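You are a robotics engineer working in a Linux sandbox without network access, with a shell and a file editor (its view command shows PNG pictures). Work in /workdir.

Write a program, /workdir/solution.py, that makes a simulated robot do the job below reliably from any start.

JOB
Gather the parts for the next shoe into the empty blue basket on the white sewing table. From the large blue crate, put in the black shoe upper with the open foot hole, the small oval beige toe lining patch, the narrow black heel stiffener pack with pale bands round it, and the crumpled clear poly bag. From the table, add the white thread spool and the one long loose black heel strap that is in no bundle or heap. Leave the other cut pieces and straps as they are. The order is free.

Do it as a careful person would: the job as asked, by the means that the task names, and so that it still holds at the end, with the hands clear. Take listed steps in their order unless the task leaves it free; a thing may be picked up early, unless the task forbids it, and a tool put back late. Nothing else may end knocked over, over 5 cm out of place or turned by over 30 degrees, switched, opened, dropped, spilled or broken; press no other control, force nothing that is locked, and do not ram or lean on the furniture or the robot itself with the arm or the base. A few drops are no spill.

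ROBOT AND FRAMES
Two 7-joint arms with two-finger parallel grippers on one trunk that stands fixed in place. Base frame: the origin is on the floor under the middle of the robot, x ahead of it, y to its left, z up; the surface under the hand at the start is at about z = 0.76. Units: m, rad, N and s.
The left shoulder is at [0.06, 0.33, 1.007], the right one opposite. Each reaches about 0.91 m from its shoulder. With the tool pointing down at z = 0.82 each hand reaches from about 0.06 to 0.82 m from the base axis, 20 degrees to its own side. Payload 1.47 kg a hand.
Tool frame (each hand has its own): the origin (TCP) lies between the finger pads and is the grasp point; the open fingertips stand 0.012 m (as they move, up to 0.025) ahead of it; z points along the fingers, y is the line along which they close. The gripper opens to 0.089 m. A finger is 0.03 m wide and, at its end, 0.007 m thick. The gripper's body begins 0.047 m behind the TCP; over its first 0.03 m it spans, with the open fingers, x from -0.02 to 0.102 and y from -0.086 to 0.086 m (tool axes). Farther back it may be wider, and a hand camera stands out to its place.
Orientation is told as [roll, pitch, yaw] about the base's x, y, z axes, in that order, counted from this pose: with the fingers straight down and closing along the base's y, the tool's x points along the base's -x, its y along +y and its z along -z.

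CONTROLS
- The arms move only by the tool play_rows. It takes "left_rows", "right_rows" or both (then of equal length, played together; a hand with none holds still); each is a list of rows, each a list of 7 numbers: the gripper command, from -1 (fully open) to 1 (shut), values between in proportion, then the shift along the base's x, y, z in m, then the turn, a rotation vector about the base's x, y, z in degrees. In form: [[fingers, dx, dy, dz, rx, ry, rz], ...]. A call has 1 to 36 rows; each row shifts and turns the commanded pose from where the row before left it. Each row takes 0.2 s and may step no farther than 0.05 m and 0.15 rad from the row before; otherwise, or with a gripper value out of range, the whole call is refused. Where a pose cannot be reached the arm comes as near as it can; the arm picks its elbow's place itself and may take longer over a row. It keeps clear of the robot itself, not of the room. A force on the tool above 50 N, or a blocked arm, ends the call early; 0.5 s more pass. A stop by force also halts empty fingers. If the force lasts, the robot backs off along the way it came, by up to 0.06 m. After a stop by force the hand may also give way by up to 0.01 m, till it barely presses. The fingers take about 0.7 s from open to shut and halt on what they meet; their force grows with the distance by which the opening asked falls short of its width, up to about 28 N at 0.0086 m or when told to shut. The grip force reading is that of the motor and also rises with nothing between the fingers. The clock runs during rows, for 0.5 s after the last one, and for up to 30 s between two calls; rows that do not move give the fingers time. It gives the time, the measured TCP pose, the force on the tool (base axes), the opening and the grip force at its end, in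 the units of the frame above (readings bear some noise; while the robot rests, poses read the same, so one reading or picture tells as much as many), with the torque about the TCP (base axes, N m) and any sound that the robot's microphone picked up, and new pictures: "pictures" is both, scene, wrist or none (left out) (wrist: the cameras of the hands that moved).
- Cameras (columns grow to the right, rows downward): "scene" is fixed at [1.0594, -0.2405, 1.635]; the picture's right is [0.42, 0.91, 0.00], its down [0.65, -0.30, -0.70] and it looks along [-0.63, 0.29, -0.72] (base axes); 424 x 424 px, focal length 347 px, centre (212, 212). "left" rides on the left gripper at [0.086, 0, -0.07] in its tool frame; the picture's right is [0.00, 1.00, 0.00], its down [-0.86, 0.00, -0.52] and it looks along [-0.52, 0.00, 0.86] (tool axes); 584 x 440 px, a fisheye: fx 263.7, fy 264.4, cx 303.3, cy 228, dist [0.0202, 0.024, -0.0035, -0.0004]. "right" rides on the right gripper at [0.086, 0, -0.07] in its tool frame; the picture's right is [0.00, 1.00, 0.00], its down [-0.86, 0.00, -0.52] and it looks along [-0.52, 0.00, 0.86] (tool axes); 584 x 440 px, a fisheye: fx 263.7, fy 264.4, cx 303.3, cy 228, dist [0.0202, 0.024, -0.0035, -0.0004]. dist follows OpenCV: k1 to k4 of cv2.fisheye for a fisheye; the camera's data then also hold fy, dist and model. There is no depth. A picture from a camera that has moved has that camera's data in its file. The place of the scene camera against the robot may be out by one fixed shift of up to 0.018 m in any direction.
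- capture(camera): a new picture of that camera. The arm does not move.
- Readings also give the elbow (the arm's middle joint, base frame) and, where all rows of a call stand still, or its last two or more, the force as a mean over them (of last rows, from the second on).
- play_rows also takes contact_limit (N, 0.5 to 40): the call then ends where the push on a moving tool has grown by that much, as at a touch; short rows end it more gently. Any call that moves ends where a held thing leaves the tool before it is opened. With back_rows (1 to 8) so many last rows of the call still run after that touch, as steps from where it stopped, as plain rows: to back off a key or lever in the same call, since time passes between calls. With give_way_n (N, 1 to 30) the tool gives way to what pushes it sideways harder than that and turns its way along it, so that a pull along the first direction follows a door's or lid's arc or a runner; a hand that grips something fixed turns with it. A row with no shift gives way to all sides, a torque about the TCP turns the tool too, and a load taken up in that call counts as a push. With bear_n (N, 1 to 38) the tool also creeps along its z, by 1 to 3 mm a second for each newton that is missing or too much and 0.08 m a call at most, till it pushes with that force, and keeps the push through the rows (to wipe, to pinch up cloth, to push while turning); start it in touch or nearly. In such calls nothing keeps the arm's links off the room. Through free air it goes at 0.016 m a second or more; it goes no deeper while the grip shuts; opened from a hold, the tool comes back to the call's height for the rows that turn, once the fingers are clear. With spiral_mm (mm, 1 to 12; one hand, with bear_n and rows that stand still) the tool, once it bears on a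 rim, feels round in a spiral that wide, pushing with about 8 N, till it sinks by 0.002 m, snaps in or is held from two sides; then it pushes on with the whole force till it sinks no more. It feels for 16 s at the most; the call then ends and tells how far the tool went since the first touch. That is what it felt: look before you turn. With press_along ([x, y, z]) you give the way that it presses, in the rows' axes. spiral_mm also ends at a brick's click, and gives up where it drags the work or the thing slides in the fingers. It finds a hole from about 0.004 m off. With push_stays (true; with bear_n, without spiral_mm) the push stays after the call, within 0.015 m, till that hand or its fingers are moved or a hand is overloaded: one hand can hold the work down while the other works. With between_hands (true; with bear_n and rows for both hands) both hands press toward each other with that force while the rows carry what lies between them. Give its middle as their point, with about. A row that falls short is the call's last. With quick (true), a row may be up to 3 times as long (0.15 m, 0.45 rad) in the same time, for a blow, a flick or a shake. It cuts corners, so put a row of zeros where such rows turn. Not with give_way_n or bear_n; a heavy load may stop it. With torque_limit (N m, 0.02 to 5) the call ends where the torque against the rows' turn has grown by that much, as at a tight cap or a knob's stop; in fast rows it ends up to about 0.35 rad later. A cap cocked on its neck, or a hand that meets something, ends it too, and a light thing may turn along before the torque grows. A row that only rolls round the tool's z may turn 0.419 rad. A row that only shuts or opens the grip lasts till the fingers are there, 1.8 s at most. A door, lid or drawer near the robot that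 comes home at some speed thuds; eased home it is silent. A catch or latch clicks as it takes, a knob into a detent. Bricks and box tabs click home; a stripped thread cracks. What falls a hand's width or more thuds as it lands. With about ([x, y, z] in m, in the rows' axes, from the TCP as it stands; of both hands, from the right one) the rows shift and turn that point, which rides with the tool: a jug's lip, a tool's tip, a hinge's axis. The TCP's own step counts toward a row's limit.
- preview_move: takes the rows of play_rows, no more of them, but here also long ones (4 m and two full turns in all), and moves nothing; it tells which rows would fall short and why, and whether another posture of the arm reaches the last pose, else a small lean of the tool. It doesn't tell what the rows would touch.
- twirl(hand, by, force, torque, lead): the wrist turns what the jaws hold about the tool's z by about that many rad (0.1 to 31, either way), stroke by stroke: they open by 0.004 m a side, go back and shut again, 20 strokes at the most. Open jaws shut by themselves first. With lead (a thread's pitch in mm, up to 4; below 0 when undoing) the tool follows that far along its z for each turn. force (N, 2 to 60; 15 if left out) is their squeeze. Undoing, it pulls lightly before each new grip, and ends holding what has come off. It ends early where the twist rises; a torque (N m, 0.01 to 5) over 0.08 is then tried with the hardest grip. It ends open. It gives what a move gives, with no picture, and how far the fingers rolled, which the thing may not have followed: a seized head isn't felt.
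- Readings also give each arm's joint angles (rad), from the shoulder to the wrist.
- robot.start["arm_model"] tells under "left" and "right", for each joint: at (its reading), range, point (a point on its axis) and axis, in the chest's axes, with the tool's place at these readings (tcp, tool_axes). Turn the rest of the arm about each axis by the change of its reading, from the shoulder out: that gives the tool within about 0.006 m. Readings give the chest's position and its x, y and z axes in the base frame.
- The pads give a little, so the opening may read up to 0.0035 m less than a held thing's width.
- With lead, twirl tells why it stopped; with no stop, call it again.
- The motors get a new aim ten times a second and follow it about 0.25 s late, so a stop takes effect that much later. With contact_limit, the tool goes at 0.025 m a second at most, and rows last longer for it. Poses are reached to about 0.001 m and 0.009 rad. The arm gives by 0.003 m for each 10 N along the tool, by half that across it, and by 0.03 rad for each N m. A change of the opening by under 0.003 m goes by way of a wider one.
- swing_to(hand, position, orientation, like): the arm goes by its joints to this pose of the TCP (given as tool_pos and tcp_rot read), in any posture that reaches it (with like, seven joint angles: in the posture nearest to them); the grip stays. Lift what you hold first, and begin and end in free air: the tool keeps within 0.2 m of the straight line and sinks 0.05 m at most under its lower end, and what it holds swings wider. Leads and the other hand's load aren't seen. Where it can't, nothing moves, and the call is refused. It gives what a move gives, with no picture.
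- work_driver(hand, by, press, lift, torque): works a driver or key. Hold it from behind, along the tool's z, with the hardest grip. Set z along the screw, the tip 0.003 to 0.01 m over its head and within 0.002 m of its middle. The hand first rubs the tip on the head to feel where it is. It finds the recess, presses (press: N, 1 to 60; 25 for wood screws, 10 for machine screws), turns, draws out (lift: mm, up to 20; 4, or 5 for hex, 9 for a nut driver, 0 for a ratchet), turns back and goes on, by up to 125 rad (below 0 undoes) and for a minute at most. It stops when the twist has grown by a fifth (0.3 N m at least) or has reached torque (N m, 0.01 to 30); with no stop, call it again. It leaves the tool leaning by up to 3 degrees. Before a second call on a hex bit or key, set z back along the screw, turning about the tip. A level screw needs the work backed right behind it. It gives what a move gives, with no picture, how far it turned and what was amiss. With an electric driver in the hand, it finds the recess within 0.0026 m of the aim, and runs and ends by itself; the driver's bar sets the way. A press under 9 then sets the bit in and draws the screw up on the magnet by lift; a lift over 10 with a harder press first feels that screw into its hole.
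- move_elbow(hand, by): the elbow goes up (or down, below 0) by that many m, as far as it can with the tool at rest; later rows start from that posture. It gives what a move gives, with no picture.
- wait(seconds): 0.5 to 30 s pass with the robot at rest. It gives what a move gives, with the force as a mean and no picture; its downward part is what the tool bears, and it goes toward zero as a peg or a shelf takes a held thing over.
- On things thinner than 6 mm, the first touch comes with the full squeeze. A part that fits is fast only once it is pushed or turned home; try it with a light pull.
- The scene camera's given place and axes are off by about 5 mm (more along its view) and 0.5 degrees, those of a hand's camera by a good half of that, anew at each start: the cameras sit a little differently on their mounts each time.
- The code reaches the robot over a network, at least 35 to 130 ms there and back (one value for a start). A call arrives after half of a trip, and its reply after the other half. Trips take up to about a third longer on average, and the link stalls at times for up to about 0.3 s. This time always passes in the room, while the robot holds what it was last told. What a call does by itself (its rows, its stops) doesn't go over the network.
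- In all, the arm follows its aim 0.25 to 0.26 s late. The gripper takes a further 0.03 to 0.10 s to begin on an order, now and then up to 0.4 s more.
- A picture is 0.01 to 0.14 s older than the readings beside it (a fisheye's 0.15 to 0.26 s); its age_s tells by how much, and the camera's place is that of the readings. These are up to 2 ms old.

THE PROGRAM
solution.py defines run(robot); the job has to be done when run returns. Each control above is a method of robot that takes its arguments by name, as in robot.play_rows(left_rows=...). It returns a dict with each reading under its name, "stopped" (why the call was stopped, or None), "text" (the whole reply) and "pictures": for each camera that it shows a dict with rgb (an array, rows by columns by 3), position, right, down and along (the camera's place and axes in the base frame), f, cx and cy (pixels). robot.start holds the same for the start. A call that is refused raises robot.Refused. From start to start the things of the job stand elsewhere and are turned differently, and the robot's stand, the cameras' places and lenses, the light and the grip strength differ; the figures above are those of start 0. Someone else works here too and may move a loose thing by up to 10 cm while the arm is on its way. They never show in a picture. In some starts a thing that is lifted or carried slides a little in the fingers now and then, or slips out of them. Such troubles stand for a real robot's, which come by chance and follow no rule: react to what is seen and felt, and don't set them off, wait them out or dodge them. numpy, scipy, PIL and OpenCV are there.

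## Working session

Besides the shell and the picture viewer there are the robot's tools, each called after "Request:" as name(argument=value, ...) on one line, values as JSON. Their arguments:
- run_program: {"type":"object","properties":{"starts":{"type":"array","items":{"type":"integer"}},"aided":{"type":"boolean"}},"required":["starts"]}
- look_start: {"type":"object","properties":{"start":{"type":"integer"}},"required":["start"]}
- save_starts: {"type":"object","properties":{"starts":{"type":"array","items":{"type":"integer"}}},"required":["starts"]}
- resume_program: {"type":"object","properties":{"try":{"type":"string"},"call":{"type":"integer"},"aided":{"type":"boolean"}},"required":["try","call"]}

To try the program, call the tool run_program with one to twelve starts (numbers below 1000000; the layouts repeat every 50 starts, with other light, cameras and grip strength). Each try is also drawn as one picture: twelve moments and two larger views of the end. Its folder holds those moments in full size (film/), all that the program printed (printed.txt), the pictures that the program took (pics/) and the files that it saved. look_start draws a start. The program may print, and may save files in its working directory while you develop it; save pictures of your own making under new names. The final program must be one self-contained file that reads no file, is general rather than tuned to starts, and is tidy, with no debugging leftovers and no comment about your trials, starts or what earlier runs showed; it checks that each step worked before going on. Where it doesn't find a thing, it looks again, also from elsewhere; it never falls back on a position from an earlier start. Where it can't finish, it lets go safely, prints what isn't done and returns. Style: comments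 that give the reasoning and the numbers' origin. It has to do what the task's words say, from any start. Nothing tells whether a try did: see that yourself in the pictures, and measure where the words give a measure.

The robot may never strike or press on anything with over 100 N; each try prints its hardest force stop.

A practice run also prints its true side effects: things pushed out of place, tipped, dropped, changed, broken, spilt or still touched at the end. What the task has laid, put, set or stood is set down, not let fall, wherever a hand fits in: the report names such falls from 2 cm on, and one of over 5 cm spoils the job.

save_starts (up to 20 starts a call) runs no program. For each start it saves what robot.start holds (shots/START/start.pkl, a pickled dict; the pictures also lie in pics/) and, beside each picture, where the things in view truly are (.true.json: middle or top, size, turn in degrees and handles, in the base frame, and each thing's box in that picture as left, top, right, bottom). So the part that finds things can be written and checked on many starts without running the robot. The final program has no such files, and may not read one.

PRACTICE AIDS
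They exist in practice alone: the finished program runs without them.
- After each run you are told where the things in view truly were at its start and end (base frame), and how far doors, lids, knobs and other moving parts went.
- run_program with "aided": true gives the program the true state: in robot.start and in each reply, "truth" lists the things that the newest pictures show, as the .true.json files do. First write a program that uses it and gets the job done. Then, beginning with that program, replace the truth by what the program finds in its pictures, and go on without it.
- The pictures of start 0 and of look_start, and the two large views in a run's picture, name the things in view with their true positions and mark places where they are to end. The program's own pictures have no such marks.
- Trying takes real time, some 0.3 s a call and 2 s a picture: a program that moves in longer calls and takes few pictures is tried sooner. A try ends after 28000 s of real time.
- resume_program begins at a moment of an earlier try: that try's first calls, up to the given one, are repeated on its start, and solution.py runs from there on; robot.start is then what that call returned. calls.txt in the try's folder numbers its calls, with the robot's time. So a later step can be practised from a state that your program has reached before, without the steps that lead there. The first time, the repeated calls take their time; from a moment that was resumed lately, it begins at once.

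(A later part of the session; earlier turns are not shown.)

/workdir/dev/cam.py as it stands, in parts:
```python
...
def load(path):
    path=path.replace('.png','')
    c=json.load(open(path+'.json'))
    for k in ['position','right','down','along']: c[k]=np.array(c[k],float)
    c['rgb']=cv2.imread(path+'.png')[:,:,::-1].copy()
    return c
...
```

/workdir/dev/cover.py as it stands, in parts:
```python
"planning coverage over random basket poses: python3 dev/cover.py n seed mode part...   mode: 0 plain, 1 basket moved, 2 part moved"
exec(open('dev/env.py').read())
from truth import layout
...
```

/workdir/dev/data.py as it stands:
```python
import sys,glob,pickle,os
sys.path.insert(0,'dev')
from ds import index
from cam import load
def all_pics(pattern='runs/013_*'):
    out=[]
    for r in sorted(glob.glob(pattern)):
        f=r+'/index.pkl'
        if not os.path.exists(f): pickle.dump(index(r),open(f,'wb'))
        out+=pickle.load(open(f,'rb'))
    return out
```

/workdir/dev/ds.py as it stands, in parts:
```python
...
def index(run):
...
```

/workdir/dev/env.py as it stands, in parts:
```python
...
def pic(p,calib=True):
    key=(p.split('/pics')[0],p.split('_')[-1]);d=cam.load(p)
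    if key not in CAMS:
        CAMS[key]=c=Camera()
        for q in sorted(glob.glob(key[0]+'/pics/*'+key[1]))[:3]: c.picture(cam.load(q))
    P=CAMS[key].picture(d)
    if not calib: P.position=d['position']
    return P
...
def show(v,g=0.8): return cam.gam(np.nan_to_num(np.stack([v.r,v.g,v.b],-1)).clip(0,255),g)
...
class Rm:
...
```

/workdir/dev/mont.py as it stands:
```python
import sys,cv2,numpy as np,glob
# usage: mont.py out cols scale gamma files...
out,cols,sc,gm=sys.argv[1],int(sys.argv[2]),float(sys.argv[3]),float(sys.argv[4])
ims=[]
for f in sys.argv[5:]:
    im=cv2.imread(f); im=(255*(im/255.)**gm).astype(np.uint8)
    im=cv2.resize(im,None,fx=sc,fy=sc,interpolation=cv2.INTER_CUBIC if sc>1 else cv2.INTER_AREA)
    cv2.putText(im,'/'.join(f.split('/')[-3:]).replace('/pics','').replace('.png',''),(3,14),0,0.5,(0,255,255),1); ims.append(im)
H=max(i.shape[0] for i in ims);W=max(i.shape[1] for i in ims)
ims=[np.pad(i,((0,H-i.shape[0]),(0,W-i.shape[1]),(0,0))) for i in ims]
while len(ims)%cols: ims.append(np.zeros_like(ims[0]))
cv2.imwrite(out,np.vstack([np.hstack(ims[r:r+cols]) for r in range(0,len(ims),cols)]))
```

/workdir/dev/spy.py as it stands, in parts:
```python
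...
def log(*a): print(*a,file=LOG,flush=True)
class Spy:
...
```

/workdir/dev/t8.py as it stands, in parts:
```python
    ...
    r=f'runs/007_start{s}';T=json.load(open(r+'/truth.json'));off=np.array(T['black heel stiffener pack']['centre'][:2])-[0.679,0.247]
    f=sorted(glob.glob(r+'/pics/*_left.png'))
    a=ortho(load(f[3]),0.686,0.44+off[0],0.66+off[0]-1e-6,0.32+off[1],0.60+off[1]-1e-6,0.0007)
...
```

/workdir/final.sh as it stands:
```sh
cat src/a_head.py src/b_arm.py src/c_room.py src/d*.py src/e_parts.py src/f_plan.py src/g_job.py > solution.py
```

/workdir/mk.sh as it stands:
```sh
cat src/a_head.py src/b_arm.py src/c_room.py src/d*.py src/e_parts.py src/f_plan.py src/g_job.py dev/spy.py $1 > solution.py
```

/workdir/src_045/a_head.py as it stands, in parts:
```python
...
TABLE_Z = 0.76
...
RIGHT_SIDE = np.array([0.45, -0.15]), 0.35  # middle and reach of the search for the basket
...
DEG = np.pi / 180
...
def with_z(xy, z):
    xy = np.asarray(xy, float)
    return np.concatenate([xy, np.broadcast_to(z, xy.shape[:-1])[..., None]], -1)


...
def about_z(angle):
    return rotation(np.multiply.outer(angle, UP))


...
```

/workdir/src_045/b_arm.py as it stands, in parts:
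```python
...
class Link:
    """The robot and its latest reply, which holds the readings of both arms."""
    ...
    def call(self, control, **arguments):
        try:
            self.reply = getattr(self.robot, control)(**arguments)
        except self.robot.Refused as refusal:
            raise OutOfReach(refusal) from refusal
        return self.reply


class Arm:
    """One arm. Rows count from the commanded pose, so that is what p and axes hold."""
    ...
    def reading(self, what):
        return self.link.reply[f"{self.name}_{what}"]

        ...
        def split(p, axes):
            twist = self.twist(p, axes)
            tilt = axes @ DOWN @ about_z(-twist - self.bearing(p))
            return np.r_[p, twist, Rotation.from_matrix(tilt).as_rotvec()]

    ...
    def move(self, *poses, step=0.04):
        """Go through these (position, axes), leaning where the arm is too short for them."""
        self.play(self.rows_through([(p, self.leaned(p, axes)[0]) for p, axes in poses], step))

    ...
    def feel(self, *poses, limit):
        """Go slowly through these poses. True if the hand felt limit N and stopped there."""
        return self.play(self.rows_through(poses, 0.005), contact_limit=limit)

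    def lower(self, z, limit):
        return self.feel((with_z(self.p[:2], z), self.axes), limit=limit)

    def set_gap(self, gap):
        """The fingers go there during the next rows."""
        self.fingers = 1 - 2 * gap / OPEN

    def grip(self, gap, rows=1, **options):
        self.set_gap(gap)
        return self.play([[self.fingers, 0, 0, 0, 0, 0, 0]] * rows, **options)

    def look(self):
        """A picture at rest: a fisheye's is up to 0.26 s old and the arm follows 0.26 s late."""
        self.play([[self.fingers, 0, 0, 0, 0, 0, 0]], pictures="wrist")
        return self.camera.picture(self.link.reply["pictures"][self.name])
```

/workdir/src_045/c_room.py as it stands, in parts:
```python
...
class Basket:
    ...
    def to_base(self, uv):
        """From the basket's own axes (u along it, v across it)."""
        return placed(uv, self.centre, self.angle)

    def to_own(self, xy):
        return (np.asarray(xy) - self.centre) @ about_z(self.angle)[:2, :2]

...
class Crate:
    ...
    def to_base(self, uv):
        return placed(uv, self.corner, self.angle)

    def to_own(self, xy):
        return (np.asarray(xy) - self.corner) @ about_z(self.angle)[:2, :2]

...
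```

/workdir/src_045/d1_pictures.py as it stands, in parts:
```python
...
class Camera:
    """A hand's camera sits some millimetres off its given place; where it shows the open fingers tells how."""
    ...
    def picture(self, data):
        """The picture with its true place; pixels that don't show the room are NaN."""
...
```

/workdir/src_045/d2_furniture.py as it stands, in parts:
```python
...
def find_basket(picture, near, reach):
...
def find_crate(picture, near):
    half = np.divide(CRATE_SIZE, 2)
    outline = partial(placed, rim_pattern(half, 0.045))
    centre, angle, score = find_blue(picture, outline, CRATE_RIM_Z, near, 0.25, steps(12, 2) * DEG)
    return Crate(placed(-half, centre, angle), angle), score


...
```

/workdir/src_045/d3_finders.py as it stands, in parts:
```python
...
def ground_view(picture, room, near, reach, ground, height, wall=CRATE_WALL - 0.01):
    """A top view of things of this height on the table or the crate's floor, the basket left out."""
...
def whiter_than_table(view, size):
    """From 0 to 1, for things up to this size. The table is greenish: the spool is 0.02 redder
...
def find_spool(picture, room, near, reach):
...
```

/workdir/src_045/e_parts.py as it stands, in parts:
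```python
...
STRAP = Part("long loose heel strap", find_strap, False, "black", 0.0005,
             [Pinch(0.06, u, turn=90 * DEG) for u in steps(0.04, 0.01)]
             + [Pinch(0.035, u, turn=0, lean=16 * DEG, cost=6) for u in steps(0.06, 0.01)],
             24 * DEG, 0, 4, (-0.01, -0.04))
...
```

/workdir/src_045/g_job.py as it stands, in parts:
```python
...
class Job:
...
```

```bash
cd /workdir; for s in 45 3; do echo ==== $s; tail -22 runs/048_start$s/log.txt | cut -c1-190; done; python3 dev/mont.py /tmp/m.png 3 1.0 0.8 $(ls runs/048_start45/pics/*.png | tail -3) $(ls runs/048_start3/pics/*.png | tail -3)
```

```text
==== 45
   FIND long loose heel strap (array([ 0.6595, -0.004 ]), -175, 0.161, 0.02, 0.76, False) {} true {'centre': [0.66, -0.006, 0.762], 'top_z': 0.765}
33 60.3 swin l 0  [0.7207 0.0018 1.0006] [   5.   16. -174.] F [0.3, -0.5, 1.3] gap 0.0889 0.1 q [ 0.5  0.8 -0.1  0.9 -0.   1.2  0.6] 
34 61.9 play l 4  [0.7202 0.0024 0.8731] [   1.   10. -175.] F [-0.2, 0.4, -1.3] gap 0.0889 0.0 q [ 0.5  1.  -0.1  0.9 -0.   1.1  0.6] 
35 62.7 play l 1 {'pictures': 'wrist'} [0.7211 0.0021 0.8734] [   1.   10. -175.] F [-1.1, -0.9, 0.0] gap 0.0889 0.0 q [ 0.5  1.  -0.1  0.8 -0.   1.1  0.6] 
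   FIND long loose heel strap (array([ 0.6582, -0.0046]), -175, 0.161, 0.02, 0.76, False) {} true {'centre': [0.66, -0.006, 0.762], 'top_z': 0.765}
36 65.1 play l 4  [0.7203 0.0011 0.8017] [   0.    8. -175.] F [0.8, 0.5, 0.1] gap 0.0352 0.1 q [ 0.5  1.1 -0.1  0.8 -0.   1.1  0.6] 
37 66.8 play l 7 {'contact_limit': 3} [0.7195 0.0008 0.7865] [   0.    8. -175.] F [0.4, -0.5, 1.2] gap 0.0352 0.0 q [ 0.5  1.1 -0.1  0.8 -0.   1.1  0.6] stopped in row 5 (left hand): the fo
38 69.4 play l 6 {'bear_n': 4} [0.72   0.0004 0.7868] [   0.    8. -175.] F [-1.7, 0.5, 2.9] gap 0.0067 28.0 q [ 0.5  1.1 -0.1  0.8 -0.   1.1  0.6] 
39 71.8 swin r 0  [0.3311 0.0042 0.9999] [  0.   0. 175.] F [0.6, -0.7, 0.2] gap 0.0889 0.0 q [-0.5 -0.5  1.2  2.1  0.5  1.3  0.6] 
40 73.0 play r 3  [0.3308 0.0064 0.9002] [  0.   0. 174.] F [-0.6, -0.3, 1.0] gap 0.0748 0.1 q [-0.7 -0.5  1.5  2.3  0.6  1.   0.5] 
41 74.3 play r 3  [0.3308 0.0031 0.8087] [  0.   0. 174.] F [0.8, 1.0, 0.6] gap 0.0748 0.1 q [-1.  -0.5  1.8  2.3  0.7  0.8  0.5] 
42 75.9 play r 5 {'contact_limit': 3} [0.3307 0.0041 0.7877] [  0.   0. 174.] F [0.5, 0.2, 0.5] gap 0.0748 0.1 q [-1.  -0.6  1.9  2.3  0.8  0.8  0.4] 
43 76.8 play l 1  [0.7196 0.0006 0.789 ] [  -0.    8. -175.] F [0.1, 0.0, 1.5] gap 0.0017 28.1 q [ 0.5  1.1 -0.1  0.8 -0.   1.1  0.6] 
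44 78.5 play l 2  [0.7004 0.0017 0.7893] [   0.    8. -175.] F [-0.2, -0.9, 1.5] gap 0.0017 27.6 q [ 0.5  1.  -0.1  1.  -0.   1.   0.6] 
45 81.6 play r 14 {'contact_limit': 6} [0.2826 0.0092 0.7893] [ -0.   1. 174.] F [3.3, 0.4, 0.3] gap 0.0748 0.0 q [-0.8 -0.5  1.8  2.4  0.8  0.7  0.5] stopped in row 12 (right hand): the for
46 82.5 play r 1 {'pictures': 'wrist'} [0.2828 0.0093 0.7892] [ -0.   0. 174.] F [2.9, -1.1, 2.4] gap 0.0751 0.4 q [-0.8 -0.5  1.8  2.4  0.8  0.7  0.5] 
47 84.4 play l 6  [0.6765 0.0657 0.7883] [   0.    7. -148.] F [0.5, -0.4, -0.1] gap 0.0017 28.0 q [ 0.6  0.8 -0.2  1.3  0.   0.9  1. ] 
48 86.5 play l 6 {'contact_limit': 8} [0.6963 0.0772 0.7885] [  -0.    7. -148.] F [-2.4, 0.1, 1.4] gap 0.0017 27.8 q [ 0.5  0.9 -0.2  1.2  0.1  0.9  0.9] stopped in row 6 (left hand): the f
49 87.3 play r 1 {'pictures': 'wrist'} [0.2875 0.0102 0.7901] [ -1.   1. 175.] F [3.6, 1.0, -0.8] gap 0.0746 0.1 q [-0.8 -0.5  1.8  2.4  0.8  0.7  0.5] 
50 90.2 play l 11  [ 0.6648 -0.0563  0.7885] [ -0.   8. 155.] F [-0.1, 0.4, 0.3] gap 0.0017 27.6 q [ 0.5  1.   0.1  1.1 -0.1  0.9  0.2] 
51 92.0 play l 6 {'contact_limit': 8} [ 0.6873 -0.0766  0.7884] [ -0.   8. 155.] F [-1.2, 1.3, 2.1] gap 0.0017 28.0 q [ 0.6  1.2  0.1  0.7 -0.1  1.1  0.2] 
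52 92.9 play r 1 {'pictures': 'wrist'} [0.2861 0.0101 0.7898] [ -0.   1. 174.] F [0.3, 0.2, -0.7] gap 0.0746 0.1 q [-0.8 -0.5  1.8  2.4  0.8  0.7  0.5] 
==== 3
35 64.4 swin r 0  [ 0.3816 -0.1921  1.08  ] [   0.   -0. -157.] F [-0.1, 0.9, -0.8] gap 0.0889 0.0 q [ 0.4 -0.4  0.   2.1  0.   1.4 -0. ] 
36 66.6 swin r 0  [ 0.7255 -0.0448  0.9999] [  -2.   14. -174.] F [0.2, -0.1, 0.8] gap 0.0889 0.0 q [ 0.4  0.8 -0.1  0.9  0.   1.2  0.3] 
37 68.1 play r 4  [ 0.7245 -0.0461  0.8713] [  -0.    8. -173.] F [-0.2, 0.3, -0.2] gap 0.0889 0.1 q [ 0.4  0.9 -0.1  1.   0.   1.1  0.3] 
38 68.9 play r 1 {'pictures': 'wrist'} [ 0.7247 -0.0462  0.8721] [  -0.    8. -173.] F [-0.1, 0.5, -0.5] gap 0.0889 0.1 q [ 0.4  0.9 -0.1  1.   0.   1.1  0.3] 
   FIND long loose heel strap (array([ 0.6665, -0.0539]), -173, 0.161, 0.02, 0.76, False) {} true {'centre': [0.666, -0.054, 0.762], 'top_z': 0.767}
39 70.5 play r 4  [ 0.7268 -0.0478  0.802 ] [  -0.    8. -173.] F [1.3, 0.7, -0.1] gap 0.0354 0.2 q [ 0.4  1.  -0.1  1.   0.   1.   0.3] 
40 72.2 play r 7 {'contact_limit': 3} [ 0.728  -0.0474  0.7865] [   0.    8. -173.] F [0.7, 0.5, 0.3] gap 0.0354 0.1 q [ 0.4  1.  -0.1  1.   0.   1.   0.3] stopped in row 6 (right hand): the
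41 75.0 play r 6 {'bear_n': 4} [ 0.7279 -0.0475  0.7869] [   0.    8. -173.] F [-1.5, -0.1, 3.5] gap 0.0069 28.3 q [ 0.4  1.  -0.1  1.   0.   1.   0.3] 
42 77.5 swin l 0  [0.2824 0.0596 1.0803] [ -0.   0. 129.] F [-0.1, -0.7, 0.1] gap 0.0888 0.0 q [ 0.9 -0.4  0.   2.1  0.   1.4 -0. ] 
43 79.2 swin l 0  [ 0.3509 -0.0232  1.0002] [  0.   0. 176.] F [0.7, -0.2, -0.2] gap 0.0888 0.0 q [ 0.8 -0.1  0.   2.   0.   1.2  0.8] 
44 80.4 play l 3  [ 0.3499 -0.0247  0.901 ] [  0.   0. 176.] F [0.7, -0.3, 0.8] gap 0.075 0.0 q [ 0.8  0.   0.   2.2 -0.   0.9  0.8] 
45 81.6 play l 3  [ 0.3503 -0.0236  0.8125] [  0.   0. 176.] F [-0.8, 0.7, 0.1] gap 0.075 0.1 q [ 0.8  0.2  0.1  2.3 -0.   0.7  0.8] 
46 83.2 play l 5 {'contact_limit': 3} [ 0.3511 -0.0228  0.7885] [  0.   0. 176.] F [0.2, -0.8, -0.4] gap 0.075 0.1 q [ 0.8  0.3  0.1  2.3 -0.   0.6  0.8] 
47 84.0 play r 1  [ 0.7277 -0.0475  0.79  ] [   0.    8. -173.] F [0.0, 0.8, -0.8] gap 0.0069 28.1 q [ 0.4  1.  -0.1  1.   0.   1.   0.3] 
48 85.0 play r 2  [ 0.7078 -0.0463  0.7905] [   0.    8. -173.] F [0.1, -0.2, -0.2] gap 0.0069 28.1 q [ 0.5  0.9 -0.1  1.2  0.   0.9  0.3] 
49 87.9 play l 14 {'contact_limit': 6} [ 0.3077 -0.0202  0.7897] [ -0.   0. 177.] F [2.4, -0.4, -0.6] gap 0.075 0.1 q [ 0.9  0.2  0.1  2.4 -0.   0.6  0.9] stopped in row 11 (left hand): the 
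50 88.6 play l 1 {'pictures': 'wrist'} [ 0.3078 -0.0207  0.7893] [  0.   0. 177.] F [2.5, 0.7, 0.5] gap 0.075 0.0 q [ 0.9  0.2  0.1  2.4 -0.   0.6  0.9] 
51 90.5 play r 6  [0.681  0.0233 0.7891] [   0.    7. -144.] F [-0.1, 0.7, 0.8] gap 0.0011 27.3 q [ 0.5  1.   0.1  1.1 -0.1  0.9 -0.1] 
52 92.3 play r 6 {'contact_limit': 8} [0.7046 0.0393 0.7887] [  -0.    7. -145.] F [-3.4, 0.1, 0.7] gap 0.0011 27.9 q [ 0.5  1.2  0.1  0.8 -0.1  1.1 -0.1] 
53 93.1 play l 1 {'pictures': 'wrist'} [ 0.3075 -0.0205  0.7888] [ -0.   0. 177.] F [2.0, 0.3, 0.2] gap 0.075 0.2 q [ 0.9  0.2  0.1  2.4 -0.   0.6  0.9] 
54 95.7 play r 10  [ 0.6795 -0.059   0.7903] [ -0.   7. 175.] F [0.5, -0.5, 1.1] gap 0.0001 21.5 q [ 0.5  0.8 -0.1  1.4  0.   0.8  0.5] stopped in row 10 (right hand): the held thing left th
55 96.5 play l 1 {'pictures': 'wrist'} [ 0.3067 -0.0207  0.7887] [ -0.   0. 176.] F [0.1, 0.4, 0.5] gap 0.075 0.1 q [ 0.9  0.2  0.1  2.4 -0.   0.6  0.9] 
```

View /workdir/runs/048_start45/film.png

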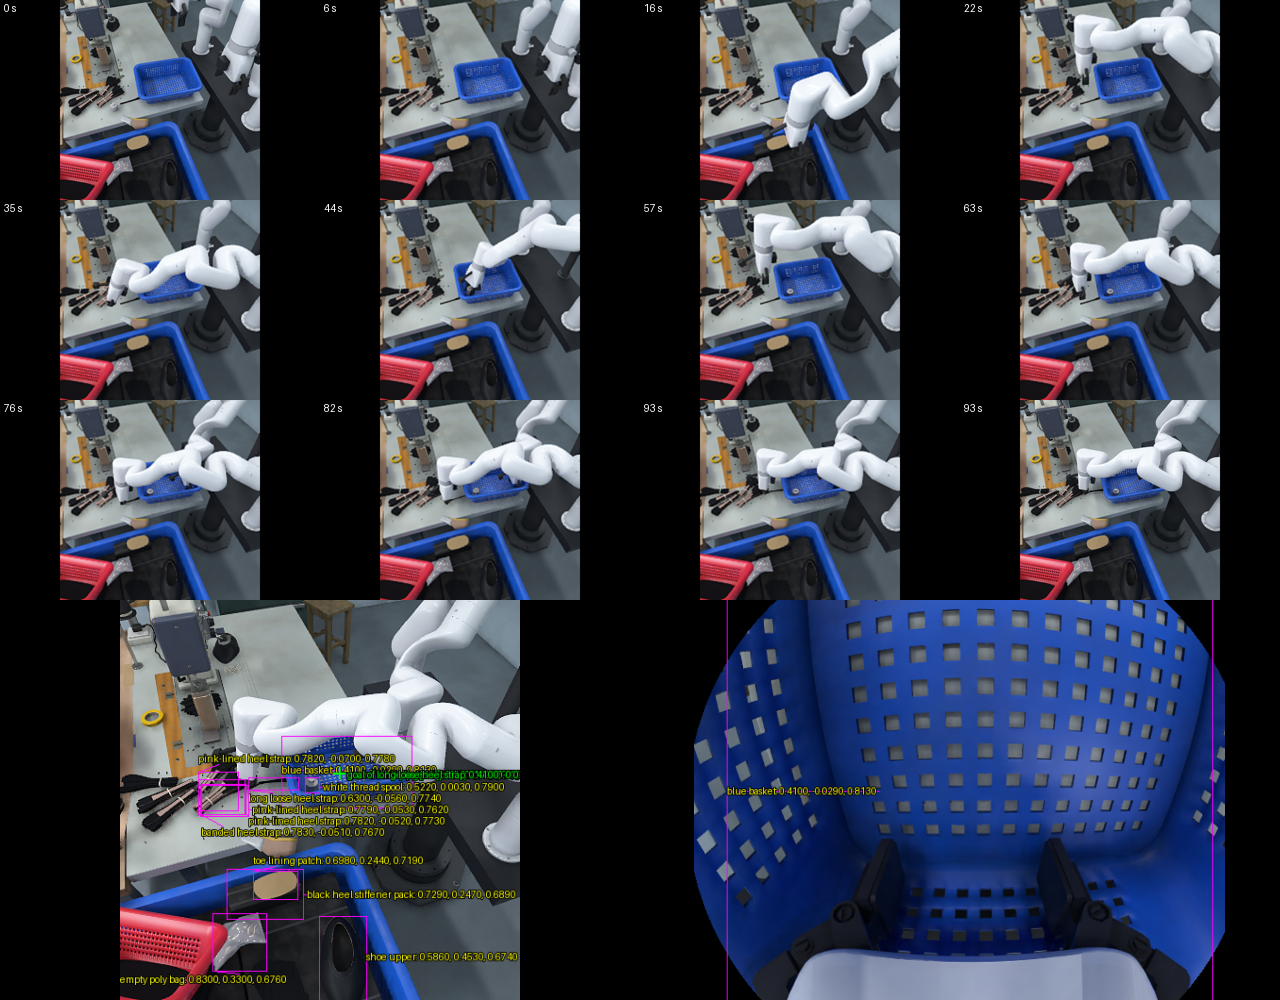

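```bash
cd /workdir; cat > dev/exp5.py <<'E'


def run(robot):
    robot=Spy(robot);st=robot.start
    st.setdefault('arm_model',{'left':{'point':[[0.06,0.33,0]]},'right':{'point':[[0.06,-0.33,0]]}})
    link=Link(robot);L,R=Arm(link,'left'),Arm(link,'right')
    arm,other=(L,R) if L.reading('finger_gap')<0.03 else (R,L)
    arm.fingers=1.0;other.set_gap(0.075)
    def state(tag):
        other.look();s=TRUTH[STRAP.name];b=TRUTH['blue basket'];B=Basket(b['centre'][:2],b['yaw']*DEG);C=np.array(s['corners'])
        own=np.c_[B.to_own(C[:,:2]),C[:,2]];near=own[np.argsort(-np.linalg.norm(C[:,:2]-arm.p[:2],axis=1))[:2]]
        print(tag,'end',near.round(3).tolist(),'hand',B.to_own(arm.p[:2]).round(3),'basket',b['centre'],b['yaw'],b['tilt'],'gap',arm.reading('finger_gap'),'F',arm.reading('force'),other.reading('force'))
        return B
    B=state('0');B0=B
    for u,v,z,turn in [(0.26,0.11,0.80,30),(0.25,0.15,0.815,10),(0.23,0.19,0.82,10),(0.21,0.22,0.82,10),(0.19,0.25,0.82,10),(0.16,0.28,0.82,0)]:
        try: r=arm.feel((with_z(B0.to_base((u,v)),z),about_z(turn*DEG)@arm.axes),limit=8)
        except Setback as e: print(e);r=None
        state(str(r))
        if arm.reading('finger_gap')<0.0007: break
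E
sh mk.sh dev/exp5.py
```

```text
(no output)
```

Request:
resume_program(try="048_start45", call=46, aided=true)

```text
start 45: the program ran to its end; ended at 104 s after 13 calls; force stops 0; side effects: basket done was pushed out of place; basket done is still touched; strap is still touched; picture: runs/049_start45/film.png
truly, at the start (base frame, m): shoe upper middle [0.586, 0.453, 0.674]; blue basket middle [0.442, -0.036, 0.813], turned -5.0 degrees; toe lining patch middle [0.698, 0.244, 0.719]; black heel stiffener pack middle [0.729, 0.247, 0.689], turned -90.0 degrees; empty poly bag middle [0.83, 0.33, 0.676]; white thread spool middle [0.774, 0.026, 0.786], turned 66.0 degrees; long loose heel strap middle [0.66, -0.006, 0.762]
truly, at the end (base frame, m): shoe upper middle [0.586, 0.453, 0.674]; blue basket middle [0.401, 0.009, 0.813], turned 7.0 degrees; toe lining patch middle [0.698, 0.244, 0.719]; black heel stiffener pack middle [0.729, 0.247, 0.689], turned -90.0 degrees; empty poly bag middle [0.83, 0.33, 0.676]; long loose heel strap middle [0.571, 0.173, 0.794]; black insole board pack middle [0.676, 0.45, 0.617], turned -90.0 degrees; cut quarter piece middle [0.725, 0.5, 0.661]; pink-lined heel strap middle [0.782, -0.051, 0.773]; cut quarter piece middle [0.765, 0.48, 0.66]; banded heel strap middle [0.783, -0.051, 0.767]; pink-lined heel strap middle [0.779, -0.053, 0.762]; cut quarter piece middle [0.76, 0.49, 0.662]; pink-lined heel strap middle [0.785, -0.053, 0.776]; pink-lined heel strap middle [0.785, -0.066, 0.773]; pink-lined heel strap middle [0.782, -0.069, 0.778]
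truly, parts that move: pre-tension knob turns from -60 (shut) to 60 (open) degrees: 0 at the start, 0 to 0 on the way, 0 at the end; thread tension knob turns from -60 (shut) to 60 (open) degrees: 0 at the start, 0 to 0 on the way, 0 at the end; presser lifter turns from 0 (shut) to 60 (open) degrees: -0 at the start, -0 to -0 on the way, -0 at the end; stitch length dial turns from -60 (shut) to 60 (open) degrees: 0 at the start, 0 to 0 on the way, 0 at the end
0 end [[0.14, 0.042, 0.773], [0.144, 0.046, 0.787]] hand [0.285 0.062] basket [0.407, -0.032, 0.813] -6.0 0 gap 0.0014 F [-2.8, -0.3, 1.8] [2.8, -0.9, 2.4]
False end [[0.139, 0.053, 0.765], [0.137, 0.066, 0.773]] hand [0.262 0.11 ] basket [0.405, -0.032, 0.813] -6.0 0 gap 0.0014 F [-0.6, -0.4, -0.7] [0.8, 0.4, -0.1]
False end [[0.14, 0.076, 0.785], [0.14, 0.076, 0.785]] hand [0.252 0.15 ] basket [0.405, -0.032, 0.813] -6.0 0 gap 0.0014 F [0.0, -0.5, -0.5] [0.7, -0.5, -0.5]
False end [[0.144, 0.076, 0.784], [0.147, 0.076, 0.8]] hand [0.238 0.178] basket [0.406, -0.028, 0.813] -4.0 0 gap 0.0014 F [0.0, 0.1, -1.1] [0.5, 0.3, -0.4]
False end [[0.145, 0.078, 0.786], [0.148, 0.078, 0.801]] hand [0.231 0.187] basket [0.405, -0.018, 0.813] -1.0 0 gap 0.0014 F [-0.9, 0.2, -0.7] [0.1, 0.3, -0.1]
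False end [[0.143, 0.079, 0.787], [0.146, 0.078, 0.802]] hand [0.228 0.188] basket [0.404, -0.003, 0.813] 3.0 0 gap 0.0014 F [0.0, -1.1, -0.9] [0.0, -0.3, -0.1]
False end [[0.144, 0.079, 0.788], [0.147, 0.079, 0.803]] hand [0.22  0.195] basket [0.401, 0.009, 0.813] 7.0 0 gap 0.0014 F [0.2, -0.2, 0.8] [0.7, -0.3, -0.4]
```

```bash
cd /workdir; python3 - <<'E'
s=open('dev/exp5.py').read()
s=s[:s.index("    for u,v,z,turn")].replace("other.look();s=","link.call('capture',camera='scene');s=")
s+='''    other.move((with_z(B0.to_base((-0.0,-0.02)),0.795),other.axes),step=0.02);other.lower(0.77,3);other.grip(0.075,rows=8,bear_n=25,push_stays=True)
    for u,v,z in [(0.275,0.05,0.84),(0.265,0.045,0.88),(0.26,0.04,0.91),(0.255,0.04,0.94),(0.245,0.04,0.96),(0.235,0.04,0.98),(0.22,0.04,1.0),(0.2,0.04,1.02),(0.18,0.04,1.04)]:
        try: r=arm.feel((with_z(B0.to_base((u,v)),z),arm.axes),limit=6)
        except Setback as e: print(e);r=None
        state('%s z %.3f'%(r,arm.p[2]))
        if arm.reading('finger_gap')<0.0007 or np.linalg.norm(arm.reading('force'))>12: break
    arm.look()
'''
open('dev/exp5.py','w').write(s)
E
sh mk.sh dev/exp5.py
```

```text
(no output)
```

Request:
resume_program(try="048_start45", call=46, aided=true)

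```text
start 45: the program crashed; ended at 83 s after 1 calls; force stops 0; side effects: basket done is still touched; strap is still touched; picture: runs/050_start45/film.png
truly, at the start (base frame, m): shoe upper middle [0.586, 0.453, 0.674]; blue basket middle [0.442, -0.036, 0.813], turned -5.0 degrees; toe lining patch middle [0.698, 0.244, 0.719]; black heel stiffener pack middle [0.729, 0.247, 0.689], turned -90.0 degrees; empty poly bag middle [0.83, 0.33, 0.676]; white thread spool middle [0.774, 0.026, 0.786], turned 66.0 degrees; long loose heel strap middle [0.66, -0.006, 0.762]
truly, at the end (base frame, m): shoe upper middle [0.586, 0.453, 0.674]; blue basket middle [0.407, -0.032, 0.813], turned -6.0 degrees; toe lining patch middle [0.698, 0.244, 0.719]; black heel stiffener pack middle [0.729, 0.247, 0.689], turned -90.0 degrees; empty poly bag middle [0.83, 0.33, 0.676]; white thread spool middle [0.519, -0.001, 0.79], turned 105.0 degrees; long loose heel strap middle [0.633, 0.0, 0.772]; strap snippet middle [0.729, -0.039, 0.761]; strap snippet middle [0.706, -0.064, 0.761]; pink-lined heel strap middle [0.782, -0.051, 0.773]; pink-lined heel strap middle [0.779, -0.053, 0.762]; banded heel strap middle [0.783, -0.051, 0.767]; pink-lined heel strap middle [0.782, -0.055, 0.77]; pink-lined heel strap middle [0.785, -0.053, 0.776]; pink-lined heel strap middle [0.784, -0.053, 0.764]; strap snippet middle [0.789, -0.023, 0.761]
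Traceback (most recent call last):
  File "solution.py", line 1397, in run
    B=state('0');B0=B
  File "solution.py", line 1395, in state
    print(tag,'end',near.round(3).tolist(),'hand',B.to_own(arm.p[:2]).round(3),'basket',b['centre'],b['yaw'],b['tilt'],'gap',arm.reading('finger_gap'),'F',arm.reading('force'),other.reading('force'))
                                                                                                                             ~~~~~~~~~~~^^^^^^^^^^^^^^
  File "solution.py", line 143, in reading
    return self.link.reply[f"{self.name}_{what}"]
           ~~~~~~~~~~~~~~~^^^^^^^^^^^^^^^^^^^^^^^
KeyError: 'left_finger_gap'
```

```bash
cd /workdir; sed -i "s/link.call('capture',camera='scene')/robot.capture(camera='scene')/" dev/exp5.py; sh mk.sh dev/exp5.py
```

```text
(no output)
```

Request:
resume_program(try="048_start45", call=46, aided=true)

```text
start 45: the program ran to its end; ended at 104 s after 19 calls; force stops 0; side effects: basket done is still touched; picture: runs/051_start45/film.png
truly, at the start (base frame, m): shoe upper middle [0.586, 0.453, 0.674]; blue basket middle [0.442, -0.036, 0.813], turned -5.0 degrees; toe lining patch middle [0.698, 0.244, 0.719]; black heel stiffener pack middle [0.729, 0.247, 0.689], turned -90.0 degrees; empty poly bag middle [0.83, 0.33, 0.676]; white thread spool middle [0.774, 0.026, 0.786], turned 66.0 degrees; long loose heel strap middle [0.66, -0.006, 0.762]
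truly, at the end (base frame, m): shoe upper middle [0.586, 0.453, 0.674]; blue basket middle [0.415, -0.031, 0.813], turned -5.0 degrees; toe lining patch middle [0.698, 0.244, 0.719]; black heel stiffener pack middle [0.729, 0.247, 0.689], turned -90.0 degrees; empty poly bag middle [0.83, 0.33, 0.676]; white thread spool middle [0.527, 0.0, 0.79], turned 105.0 degrees; long loose heel strap middle [0.634, -0.007, 0.764]; pink-lined heel strap middle [0.782, -0.069, 0.778]; pink-lined heel strap middle [0.782, -0.051, 0.773]; pink-lined heel strap middle [0.785, -0.053, 0.776]; pink-lined heel strap middle [0.782, -0.055, 0.77]; pink-lined heel strap middle [0.785, -0.066, 0.773]; banded heel strap middle [0.783, -0.051, 0.767]; banded heel strap middle [0.793, -0.065, 0.776]; pink-lined heel strap middle [0.779, -0.053, 0.762]; pink-lined heel strap middle [0.792, -0.081, 0.778]
0 end [[0.14, 0.042, 0.773], [0.144, 0.046, 0.787]] hand [0.285 0.062] basket [0.407, -0.032, 0.813] -6.0 0 gap 0.0014 F [-2.6, 0.2, 1.9] [3.9, -1.1, 2.2]
False z 0.840 end [[0.141, 0.046, 0.775], [0.141, 0.06, 0.783]] hand [0.267 0.049] basket [0.415, -0.032, 0.813] -6.0 0 gap 0.0014 F [0.4, -0.5, -0.2] [-4.6, -2.9, 24.7]
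False z 0.880 end [[0.145, 0.046, 0.797], [0.146, 0.061, 0.804]] hand [0.257 0.044] basket [0.415, -0.032, 0.813] -6.0 0 gap 0.0014 F [-0.3, 0.0, -0.5] [-5.2, -1.4, 24.9]
False z 0.910 end [[0.151, 0.06, 0.822], [0.15, 0.045, 0.816]] hand [0.252 0.039] basket [0.415, -0.032, 0.813] -6.0 0 gap 0.0014 F [0.4, -0.1, -0.2] [-4.1, -2.8, 25.1]
False z 0.940 end [[0.154, 0.035, 0.843], [0.157, 0.051, 0.845]] hand [0.248 0.035] basket [0.415, -0.032, 0.813] -5.0 0 gap 0.0014 F [-1.2, -0.5, -1.3] [-4.1, -1.9, 24.8]
False z 0.960 end [[0.154, 0.035, 0.843], [0.157, 0.05, 0.845]] hand [0.238 0.035] basket [0.415, -0.032, 0.813] -5.0 0 gap 0.0014 F [0.4, -0.2, 0.2] [-4.4, -2.0, 24.3]
False z 0.980 end [[0.159, 0.046, 0.85], [0.158, 0.029, 0.849]] hand [0.228 0.034] basket [0.415, -0.031, 0.813] -5.0 0 gap 0.0014 F [-1.0, 0.2, -3.7] [-4.7, -1.6, 24.9]
True z 0.996 end [[0.139, 0.049, 0.765], [0.139, 0.033, 0.765]] hand [0.221 0.036] basket [0.415, -0.031, 0.813] -5.0 0 gap 0.0001 F [1.8, -0.1, -0.2] [-3.8, -1.3, 24.5]
```

```bash
cd /workdir; python3 - <<'E'
s=open('dev/exp5.py').read()
s=s[:s.index("    for u,v,z in")]
s+='''    for u,v,z,turn in [(0.26,0.12,0.80,30),(0.235,0.17,0.82,15),(0.21,0.195,0.82,15),(0.17,0.22,0.82,20),(0.12,0.225,0.82,15),(0.06,0.215,0.82,0),(0.02,0.205,0.82,0),(0.12,0.2,0.88,0),(0.2,0.19,0.9,-20),(0.26,0.12,0.9,-30),(0.27,0.03,0.9,-30)]:
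        try: r=arm.feel((with_z(B0.to_base((u,v)),z),about_z(turn*DEG)@arm.axes),limit=3.5)
        except Setback as e: print(e);r=None
        state('%s z %.3f'%(r,arm.p[2]))
        if arm.reading('finger_gap')<0.0007 or np.linalg.norm(arm.reading('force'))>12: break
'''
open('dev/exp5.py','w').write(s)
E
sh mk.sh dev/exp5.py
```

```text
(no output)
```

Request:
resume_program(try="048_start45", call=46, aided=true)

```text
start 45: the program ran to its end; ended at 125 s after 26 calls; force stops 0; side effects: basket done is still touched; strap is still touched; picture: runs/052_start45/film.png
truly, at the start (base frame, m): shoe upper middle [0.586, 0.453, 0.674]; blue basket middle [0.442, -0.036, 0.813], turned -5.0 degrees; toe lining patch middle [0.698, 0.244, 0.719]; black heel stiffener pack middle [0.729, 0.247, 0.689], turned -90.0 degrees; empty poly bag middle [0.83, 0.33, 0.676]; white thread spool middle [0.774, 0.026, 0.786], turned 66.0 degrees; long loose heel strap middle [0.66, -0.006, 0.762]
truly, at the end (base frame, m): shoe upper middle [0.586, 0.453, 0.674]; blue basket middle [0.415, -0.025, 0.813], turned -3.0 degrees; toe lining patch middle [0.698, 0.244, 0.719]; black heel stiffener pack middle [0.729, 0.247, 0.689], turned -90.0 degrees; empty poly bag middle [0.83, 0.33, 0.676]; white thread spool middle [0.526, 0.011, 0.79], turned 108.0 degrees; long loose heel strap middle [0.629, -0.013, 0.864]; strap snippet middle [0.706, -0.064, 0.761]; strap snippet middle [0.729, -0.039, 0.761]; pink-lined heel strap middle [0.782, -0.051, 0.773]; pink-lined heel strap middle [0.785, -0.053, 0.776]; pink-lined heel strap middle [0.782, -0.069, 0.778]; pink-lined heel strap middle [0.782, -0.055, 0.77]; banded heel strap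 middle [0.783, -0.051, 0.767]; pink-lined heel strap middle [0.785, -0.066, 0.773]; pink-lined heel strap middle [0.779, -0.053, 0.762]
0 end [[0.14, 0.042, 0.773], [0.144, 0.046, 0.787]] hand [0.285 0.062] basket [0.407, -0.032, 0.813] -6.0 0 gap 0.0014 F [-2.6, 0.2, 1.9] [3.9, -1.1, 2.2]
False z 0.800 end [[0.139, 0.043, 0.765], [0.136, 0.057, 0.773]] hand [0.254 0.12 ] basket [0.413, -0.033, 0.813] -6.0 0 gap 0.0014 F [-0.1, -0.2, -0.8] [-6.4, -2.2, 24.4]
False z 0.820 end [[0.143, 0.065, 0.784], [0.14, 0.075, 0.772]] hand [0.228 0.17 ] basket [0.414, -0.033, 0.813] -6.0 0 gap 0.0014 F [-0.9, 0.6, 0.2] [-5.4, -2.4, 24.3]
False z 0.820 end [[0.141, 0.073, 0.794], [0.141, 0.073, 0.794]] hand [0.203 0.195] basket [0.414, -0.033, 0.813] -6.0 0 gap 0.0014 F [-1.1, -1.5, -0.1] [-6.0, -1.9, 24.7]
True z 0.823 end [[0.143, 0.076, 0.779], [0.146, 0.077, 0.795]] hand [0.17  0.212] basket [0.415, -0.031, 0.813] -5.0 0 gap 0.0014 F [-1.2, -3.3, -0.8] [-2.8, -1.4, 23.4]
True z 0.821 end [[0.143, 0.076, 0.78], [0.157, 0.087, 0.793]] hand [0.124 0.211] basket [0.415, -0.027, 0.813] -4.0 0 gap 0.0014 F [1.3, -4.4, -0.3] [-1.7, 2.1, 23.4]
True z 0.821 end [[0.142, 0.076, 0.78], [0.156, 0.087, 0.794]] hand [0.1   0.202] basket [0.415, -0.024, 0.813] -3.0 0 gap 0.0014 F [2.2, -3.0, -1.2] [-3.0, 3.1, 24.7]
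True z 0.822 end [[0.142, 0.076, 0.78], [0.156, 0.088, 0.794]] hand [0.091 0.199] basket [0.415, -0.024, 0.813] -3.0 0 gap 0.0014 F [2.6, -3.8, -1.7] [-2.8, 3.1, 23.1]
False z 0.880 end [[0.149, 0.069, 0.813], [0.158, 0.08, 0.817]] hand [0.123 0.185] basket [0.415, -0.024, 0.813] -3.0 0 gap 0.0014 F [0.6, 0.2, 1.1] [-3.1, 3.7, 24.2]
False z 0.900 end [[0.152, 0.069, 0.824], [0.152, 0.069, 0.824]] hand [0.202 0.172] basket [0.415, -0.025, 0.813] -3.0 0 gap 0.0014 F [0.1, -0.8, -0.4] [-2.5, 3.5, 24.2]
False z 0.900 end [[0.154, 0.068, 0.832], [0.152, 0.084, 0.832]] hand [0.258 0.099] basket [0.415, -0.025, 0.813] -3.0 0 gap 0.0014 F [-0.3, 0.6, 0.2] [-2.2, 3.4, 23.9]
False z 0.900 end [[0.157, 0.056, 0.848], [0.153, 0.042, 0.845]] hand [0.264 0.008] basket [0.415, -0.025, 0.813] -3.0 0 gap 0.0011 F [-0.8, -0.6, -0.6] [-1.3, 3.0, 23.8]
```

```bash
cd /workdir; sh final.sh; md5sum solution.py; python3 dev/mont.py /tmp/m.png 2 1.0 0.8 runs/045_start41/pics/{182,187}_left.png; cat dev/cam.py | head -30
```

```text
ee2ac7d83a482b99962e55fe9c421eac  solution.py
import numpy as np,cv2,json
def load(path):
    path=path.replace('.png','')
    c=json.load(open(path+'.json'))
    for k in ['position','right','down','along']: c[k]=np.array(c[k],float)
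    c['rgb']=cv2.imread(path+'.png')[:,:,::-1].copy()
    return c
def project(c,P):
    d=np.asarray(P,float)-c['position']
    x,y,z=d@c['right'],d@c['down'],d@c['along']
    if 'dist' in c:
        r=np.hypot(x,y)+1e-12;t=np.arctan2(r,z);k=c['dist']
        td=t*(1+k[0]*t**2+k[1]*t**4+k[2]*t**6+k[3]*t**8)
        return np.stack([c['cx']+c['f']*td*x/r,c['cy']+c['fy']*td*y/r],-1)
    return np.stack([c['cx']+c['f']*x/z,c['cy']+c['f']*y/z],-1)
def ray(c,uv):
    uv=np.asarray(uv,float)
    a=(uv[...,0]-c['cx'])/c['f'];b=(uv[...,1]-c['cy'])/c.get('fy',c['f'])
    if 'dist' in c:
        td=np.hypot(a,b)+1e-12;t=td.copy();k=c['dist']
        for _ in range(12): t=td/(1+k[0]*t**2+k[1]*t**4+k[2]*t**6+k[3]*t**8)
        s=np.sin(t)/td; a,b,z=a*s,b*s,np.cos(t)
    else: z=np.ones_like(a)
    d=a[...,None]*c['right']+b[...,None]*c['down']+z[...,None]*c['along']
    return d/np.linalg.norm(d,axis=-1,keepdims=True)
def onplane(c,uv,z):
    d=ray(c,uv); return c['position']+d*((z-c['position'][2])/d[...,2])[...,None]
def tri(obs):
    A=np.zeros((3,3));b=np.zeros(3)
    for c,uv in obs:
```

View /tmp/m.png

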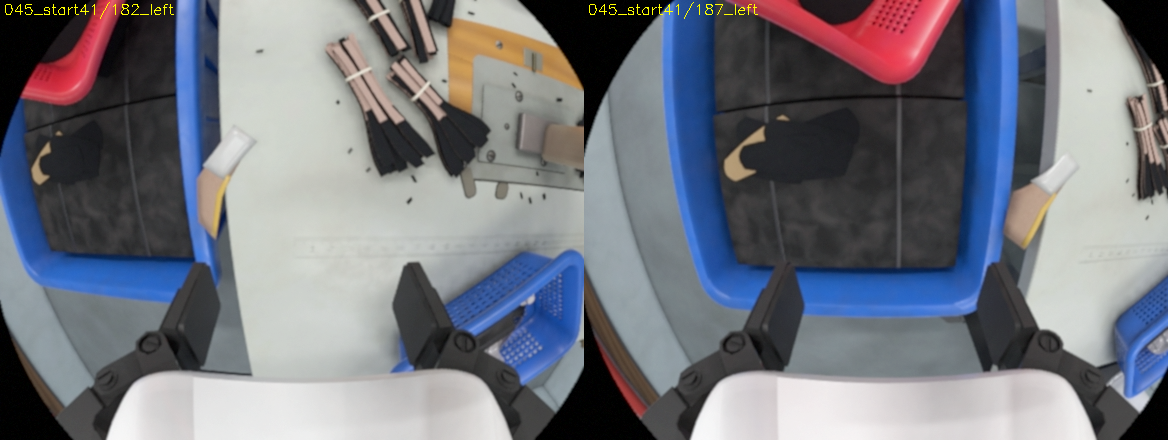

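```bash
cd /workdir; cat > /tmp/t41.py <<'E'
exec(open('dev/env.py').read())
r='runs/045_start41/pics/'
fs=sorted(glob.glob(r+'*_left.png'));print([f[-12:-9] for f in fs])
P=[pic(f) for f in fs[:3]]
crate,sc=find_crate(pic(r+fs[2][-12:]),np.array([0.8,0.45]));print(crate.corner,crate.angle,sc)
if sc<0.2: crate,sc=find_crate(pic(r+fs[1][-12:]),np.array([0.8,0.45]));print(crate.corner,crate.angle,sc)
i=fs.index(r+'182_left.png')
b,sc=find_basket(pic(fs[i-1]),*RIGHT_SIDE);print(b.centre,b.angle,sc)
room=Rm(b,crate);out=[]
for f,pl in ((r+'182_left.png',Job.OVER_TABLE[0]),(r+'187_left.png',Job.OVER_CRATE[0])):
    p=pic(f);t=crate.to_base(pl)[1];s=find_spool(p,room,t,0.42);print(f,s)
    v=ground_view(p,room,t,0.42,TABLE_Z,0.025);w=whiter_than_table(v,0.04)
    im=show(v)[...,::-1].copy();W=cv2.cvtColor((w*255).astype(np.uint8),cv2.COLOR_GRAY2BGR)
    if s:
        c=((s.centre-v.xy[0,0])/v.cell).astype(int);print('own',crate.to_own(s.centre))
        for x in (im,W): cv2.circle(x,(int(c[1]),int(c[0])),17,(0,0,255),1)
    out+=[im,W]
cv2.imwrite('/tmp/m.png',np.hstack(out))
E
python3 /tmp/t41.py
```

```text
['000', '006', '011', '014', '018', '036', '041', '045', '066', '071', '075', '095', '100', '103', '123', '128', '131', '151', '156', '159', '178', '182', '187', '191']
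[0.41451462 0.217943  ] -0.0037099503406061783 0.34697914123535156
[ 0.37615861 -0.26959052] 2.1747818988386456 0.6652140021324158
runs/045_start41/pics/182_left.png Seen(centre=array([ 0.28799343, -0.07092447]), angle=0.0, length=0.041, width=0.041, base=0.76, top=0.812, bed=None)
own [-0.12544864 -0.28933487]
runs/045_start41/pics/187_left.png None
```

View /tmp/m.png

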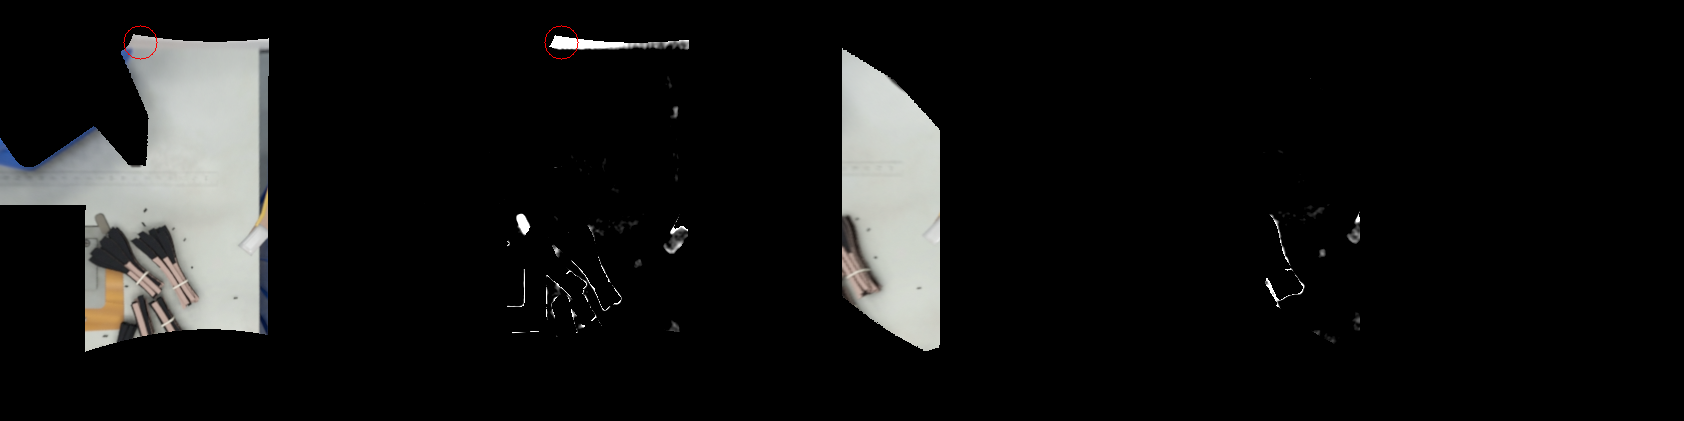

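```bash
cd /workdir; cat > /tmp/tm.py <<'E'
exec(open('dev/env.py').read())
from multiprocessing import Pool
def one(a):
    r,h=a
    fs=sorted(glob.glob(f'{r}/pics/*_{h}.png'))
    if len(fs)<6: return
    D=[cam.load(f) for f in fs[:14]]
    c=Camera()
    for d in D[:3]: c.picture(d)
    off=c.OFFSETS[c.votes.argmax()]
    # the hand is what stays the same: spread of colour ratio and log brightness over the pictures
    S=np.array([np.float32(d['rgb']) for d in D]);L=np.log(S+20)
    d=D[0];f=np.array([d['f'],d['fy']]);m=np.array([d['cx'],d['cy']])
    G=np.median(np.abs(np.diff(cv2.GaussianBlur(L.mean(-1).transpose(1,2,0),(0,0),1),axis=0)),-1)
    col=G[:,int(m[0])-40:int(m[0])+40].mean(1);lo=int(m[1]+0.42*f[1])
    row=lo+np.argmax(col[lo:int(min(438,m[1]+0.78*f[1]))])+0.5
    return r,h,(row-m[1])/f[1],off,f,m
rs=[r for r in sorted(glob.glob('runs/0[2-4]*_start*')) if not r.startswith(('runs/049','runs/047','runs/048'))]
seen=set();jobs=[]
for r in rs[::-1]:
    s=r.split('start')[1]
    if s in seen: continue
    seen.add(s);jobs+=[(r,'left'),(r,'right')]
R=[x for x in Pool(4).map(one,jobs) if x]
e=np.array([x[2] for x in R]);O=np.array([x[3] for x in R])
print(len(e),np.percentile(e,[0,2,10,50,90,100]).round(3),e.std())
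A=np.c_[O,np.ones(len(O))];k=np.linalg.lstsq(A,e,rcond=None)[0];print(k,(e-A@k).std(),np.abs(e-A@k).max());print(O.std(0),np.abs(O).max(0))
for x in sorted(R,key=lambda x:x[2])[:8]: print(x)
pickle.dump(R,open('/tmp/edges.pkl','wb'))
E
nproc; time python3 /tmp/tm.py
```

```text
2
78 [0.584 0.605 0.624 0.675 0.737 0.766] 0.04181257560953571
[  0.34261067 -11.12662944   9.32426387   0.68837051] 0.009078855823951994 0.03628044076217052
[0.00168628 0.00151369 0.00377568] [0.003 0.004 0.009]
('runs/045_start41', 'left', np.float64(0.5843419062027232), array([-0.002,  0.004, -0.009]), array([263.7, 264.4]), array([303.3, 228. ]))
('runs/044_start586', 'left', np.float64(0.6032526475037822), array([ 0.001,  0.003, -0.005]), array([263.7, 264.4]), array([303.3, 228. ]))
('runs/044_start587', 'left', np.float64(0.607034795763994), array([ 0.001,  0.002, -0.006]), array([263.7, 264.4]), array([303.3, 228. ]))
('runs/041_start35', 'right', np.float64(0.607034795763994), array([-0.001,  0.003, -0.006]), array([263.7, 264.4]), array([303.3, 228. ]))
('runs/045_start46', 'left', np.float64(0.6108169440242058), array([ 0.002,  0.002, -0.006]), array([263.7, 264.4]), array([303.3, 228. ]))
('runs/045_start40', 'left', np.float64(0.6108169440242058), array([ 2.0000000e-03, -6.9388939e-18, -8.0000000e-03]), array([263.7, 264.4]), array([303.3, 228. ]))
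('runs/043_start565', 'right', np.float64(0.6108169440242058), array([-6.9388939e-18,  1.0000000e-03, -7.0000000e-03]), array([263.7, 264.4]), array([303.3, 228. ]))
('runs/045_start45', 'right', np.float64(0.6183812405446294), array([-6.9388939e-18,  1.0000000e-03, -7.0000000e-03]), array([263.7, 264.4]), array([303.3, 228. ]))
real	0m20.124s
user	0m34.360s
sys	0m4.223s
```

```bash
cd /workdir; cp -r src src_before_mask 2>/dev/null; python3 - <<'E'
import numpy as np
H=np.array([(0,0.59),(0.4,0.59),(0.32,0.35),(0.37,0.14),(0.45,0.14),(0.64,0.42),(1.2,0.7),(0,1)])
D=[0.071,0.078,0.138,0.118,0.119,0.098,0.1,0.2];k=[0.0202,0.024,-0.0035,-0.0004]
r=np.hypot(*H.T);t=r.copy()
for _ in range(50): t=r/np.polyval([*k[::-1],1],t**2)
print([tuple(int(x) for x in p) for p in (np.c_[H*(np.sin(t)/r)[:,None],np.cos(t)]*np.array(D)[:,None]*1000).round()])
E
grep -n "def colours" -A8 src/*.py | head -3
```

```text
[(0, 39, 59), (28, 42, 60), (42, 46, 123), (42, 16, 109), (51, 16, 106), (56, 37, 72), (83, 48, 28), (0, 164, 114)]
src/d1_pictures.py:15:    def colours(self, points):
src/d1_pictures.py-16-        """What the picture shows at these points of the room."""
src/d1_pictures.py-17-        x, y, z = np.moveaxis((points - self.position) @ self.axes.T, -1, 0)
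```

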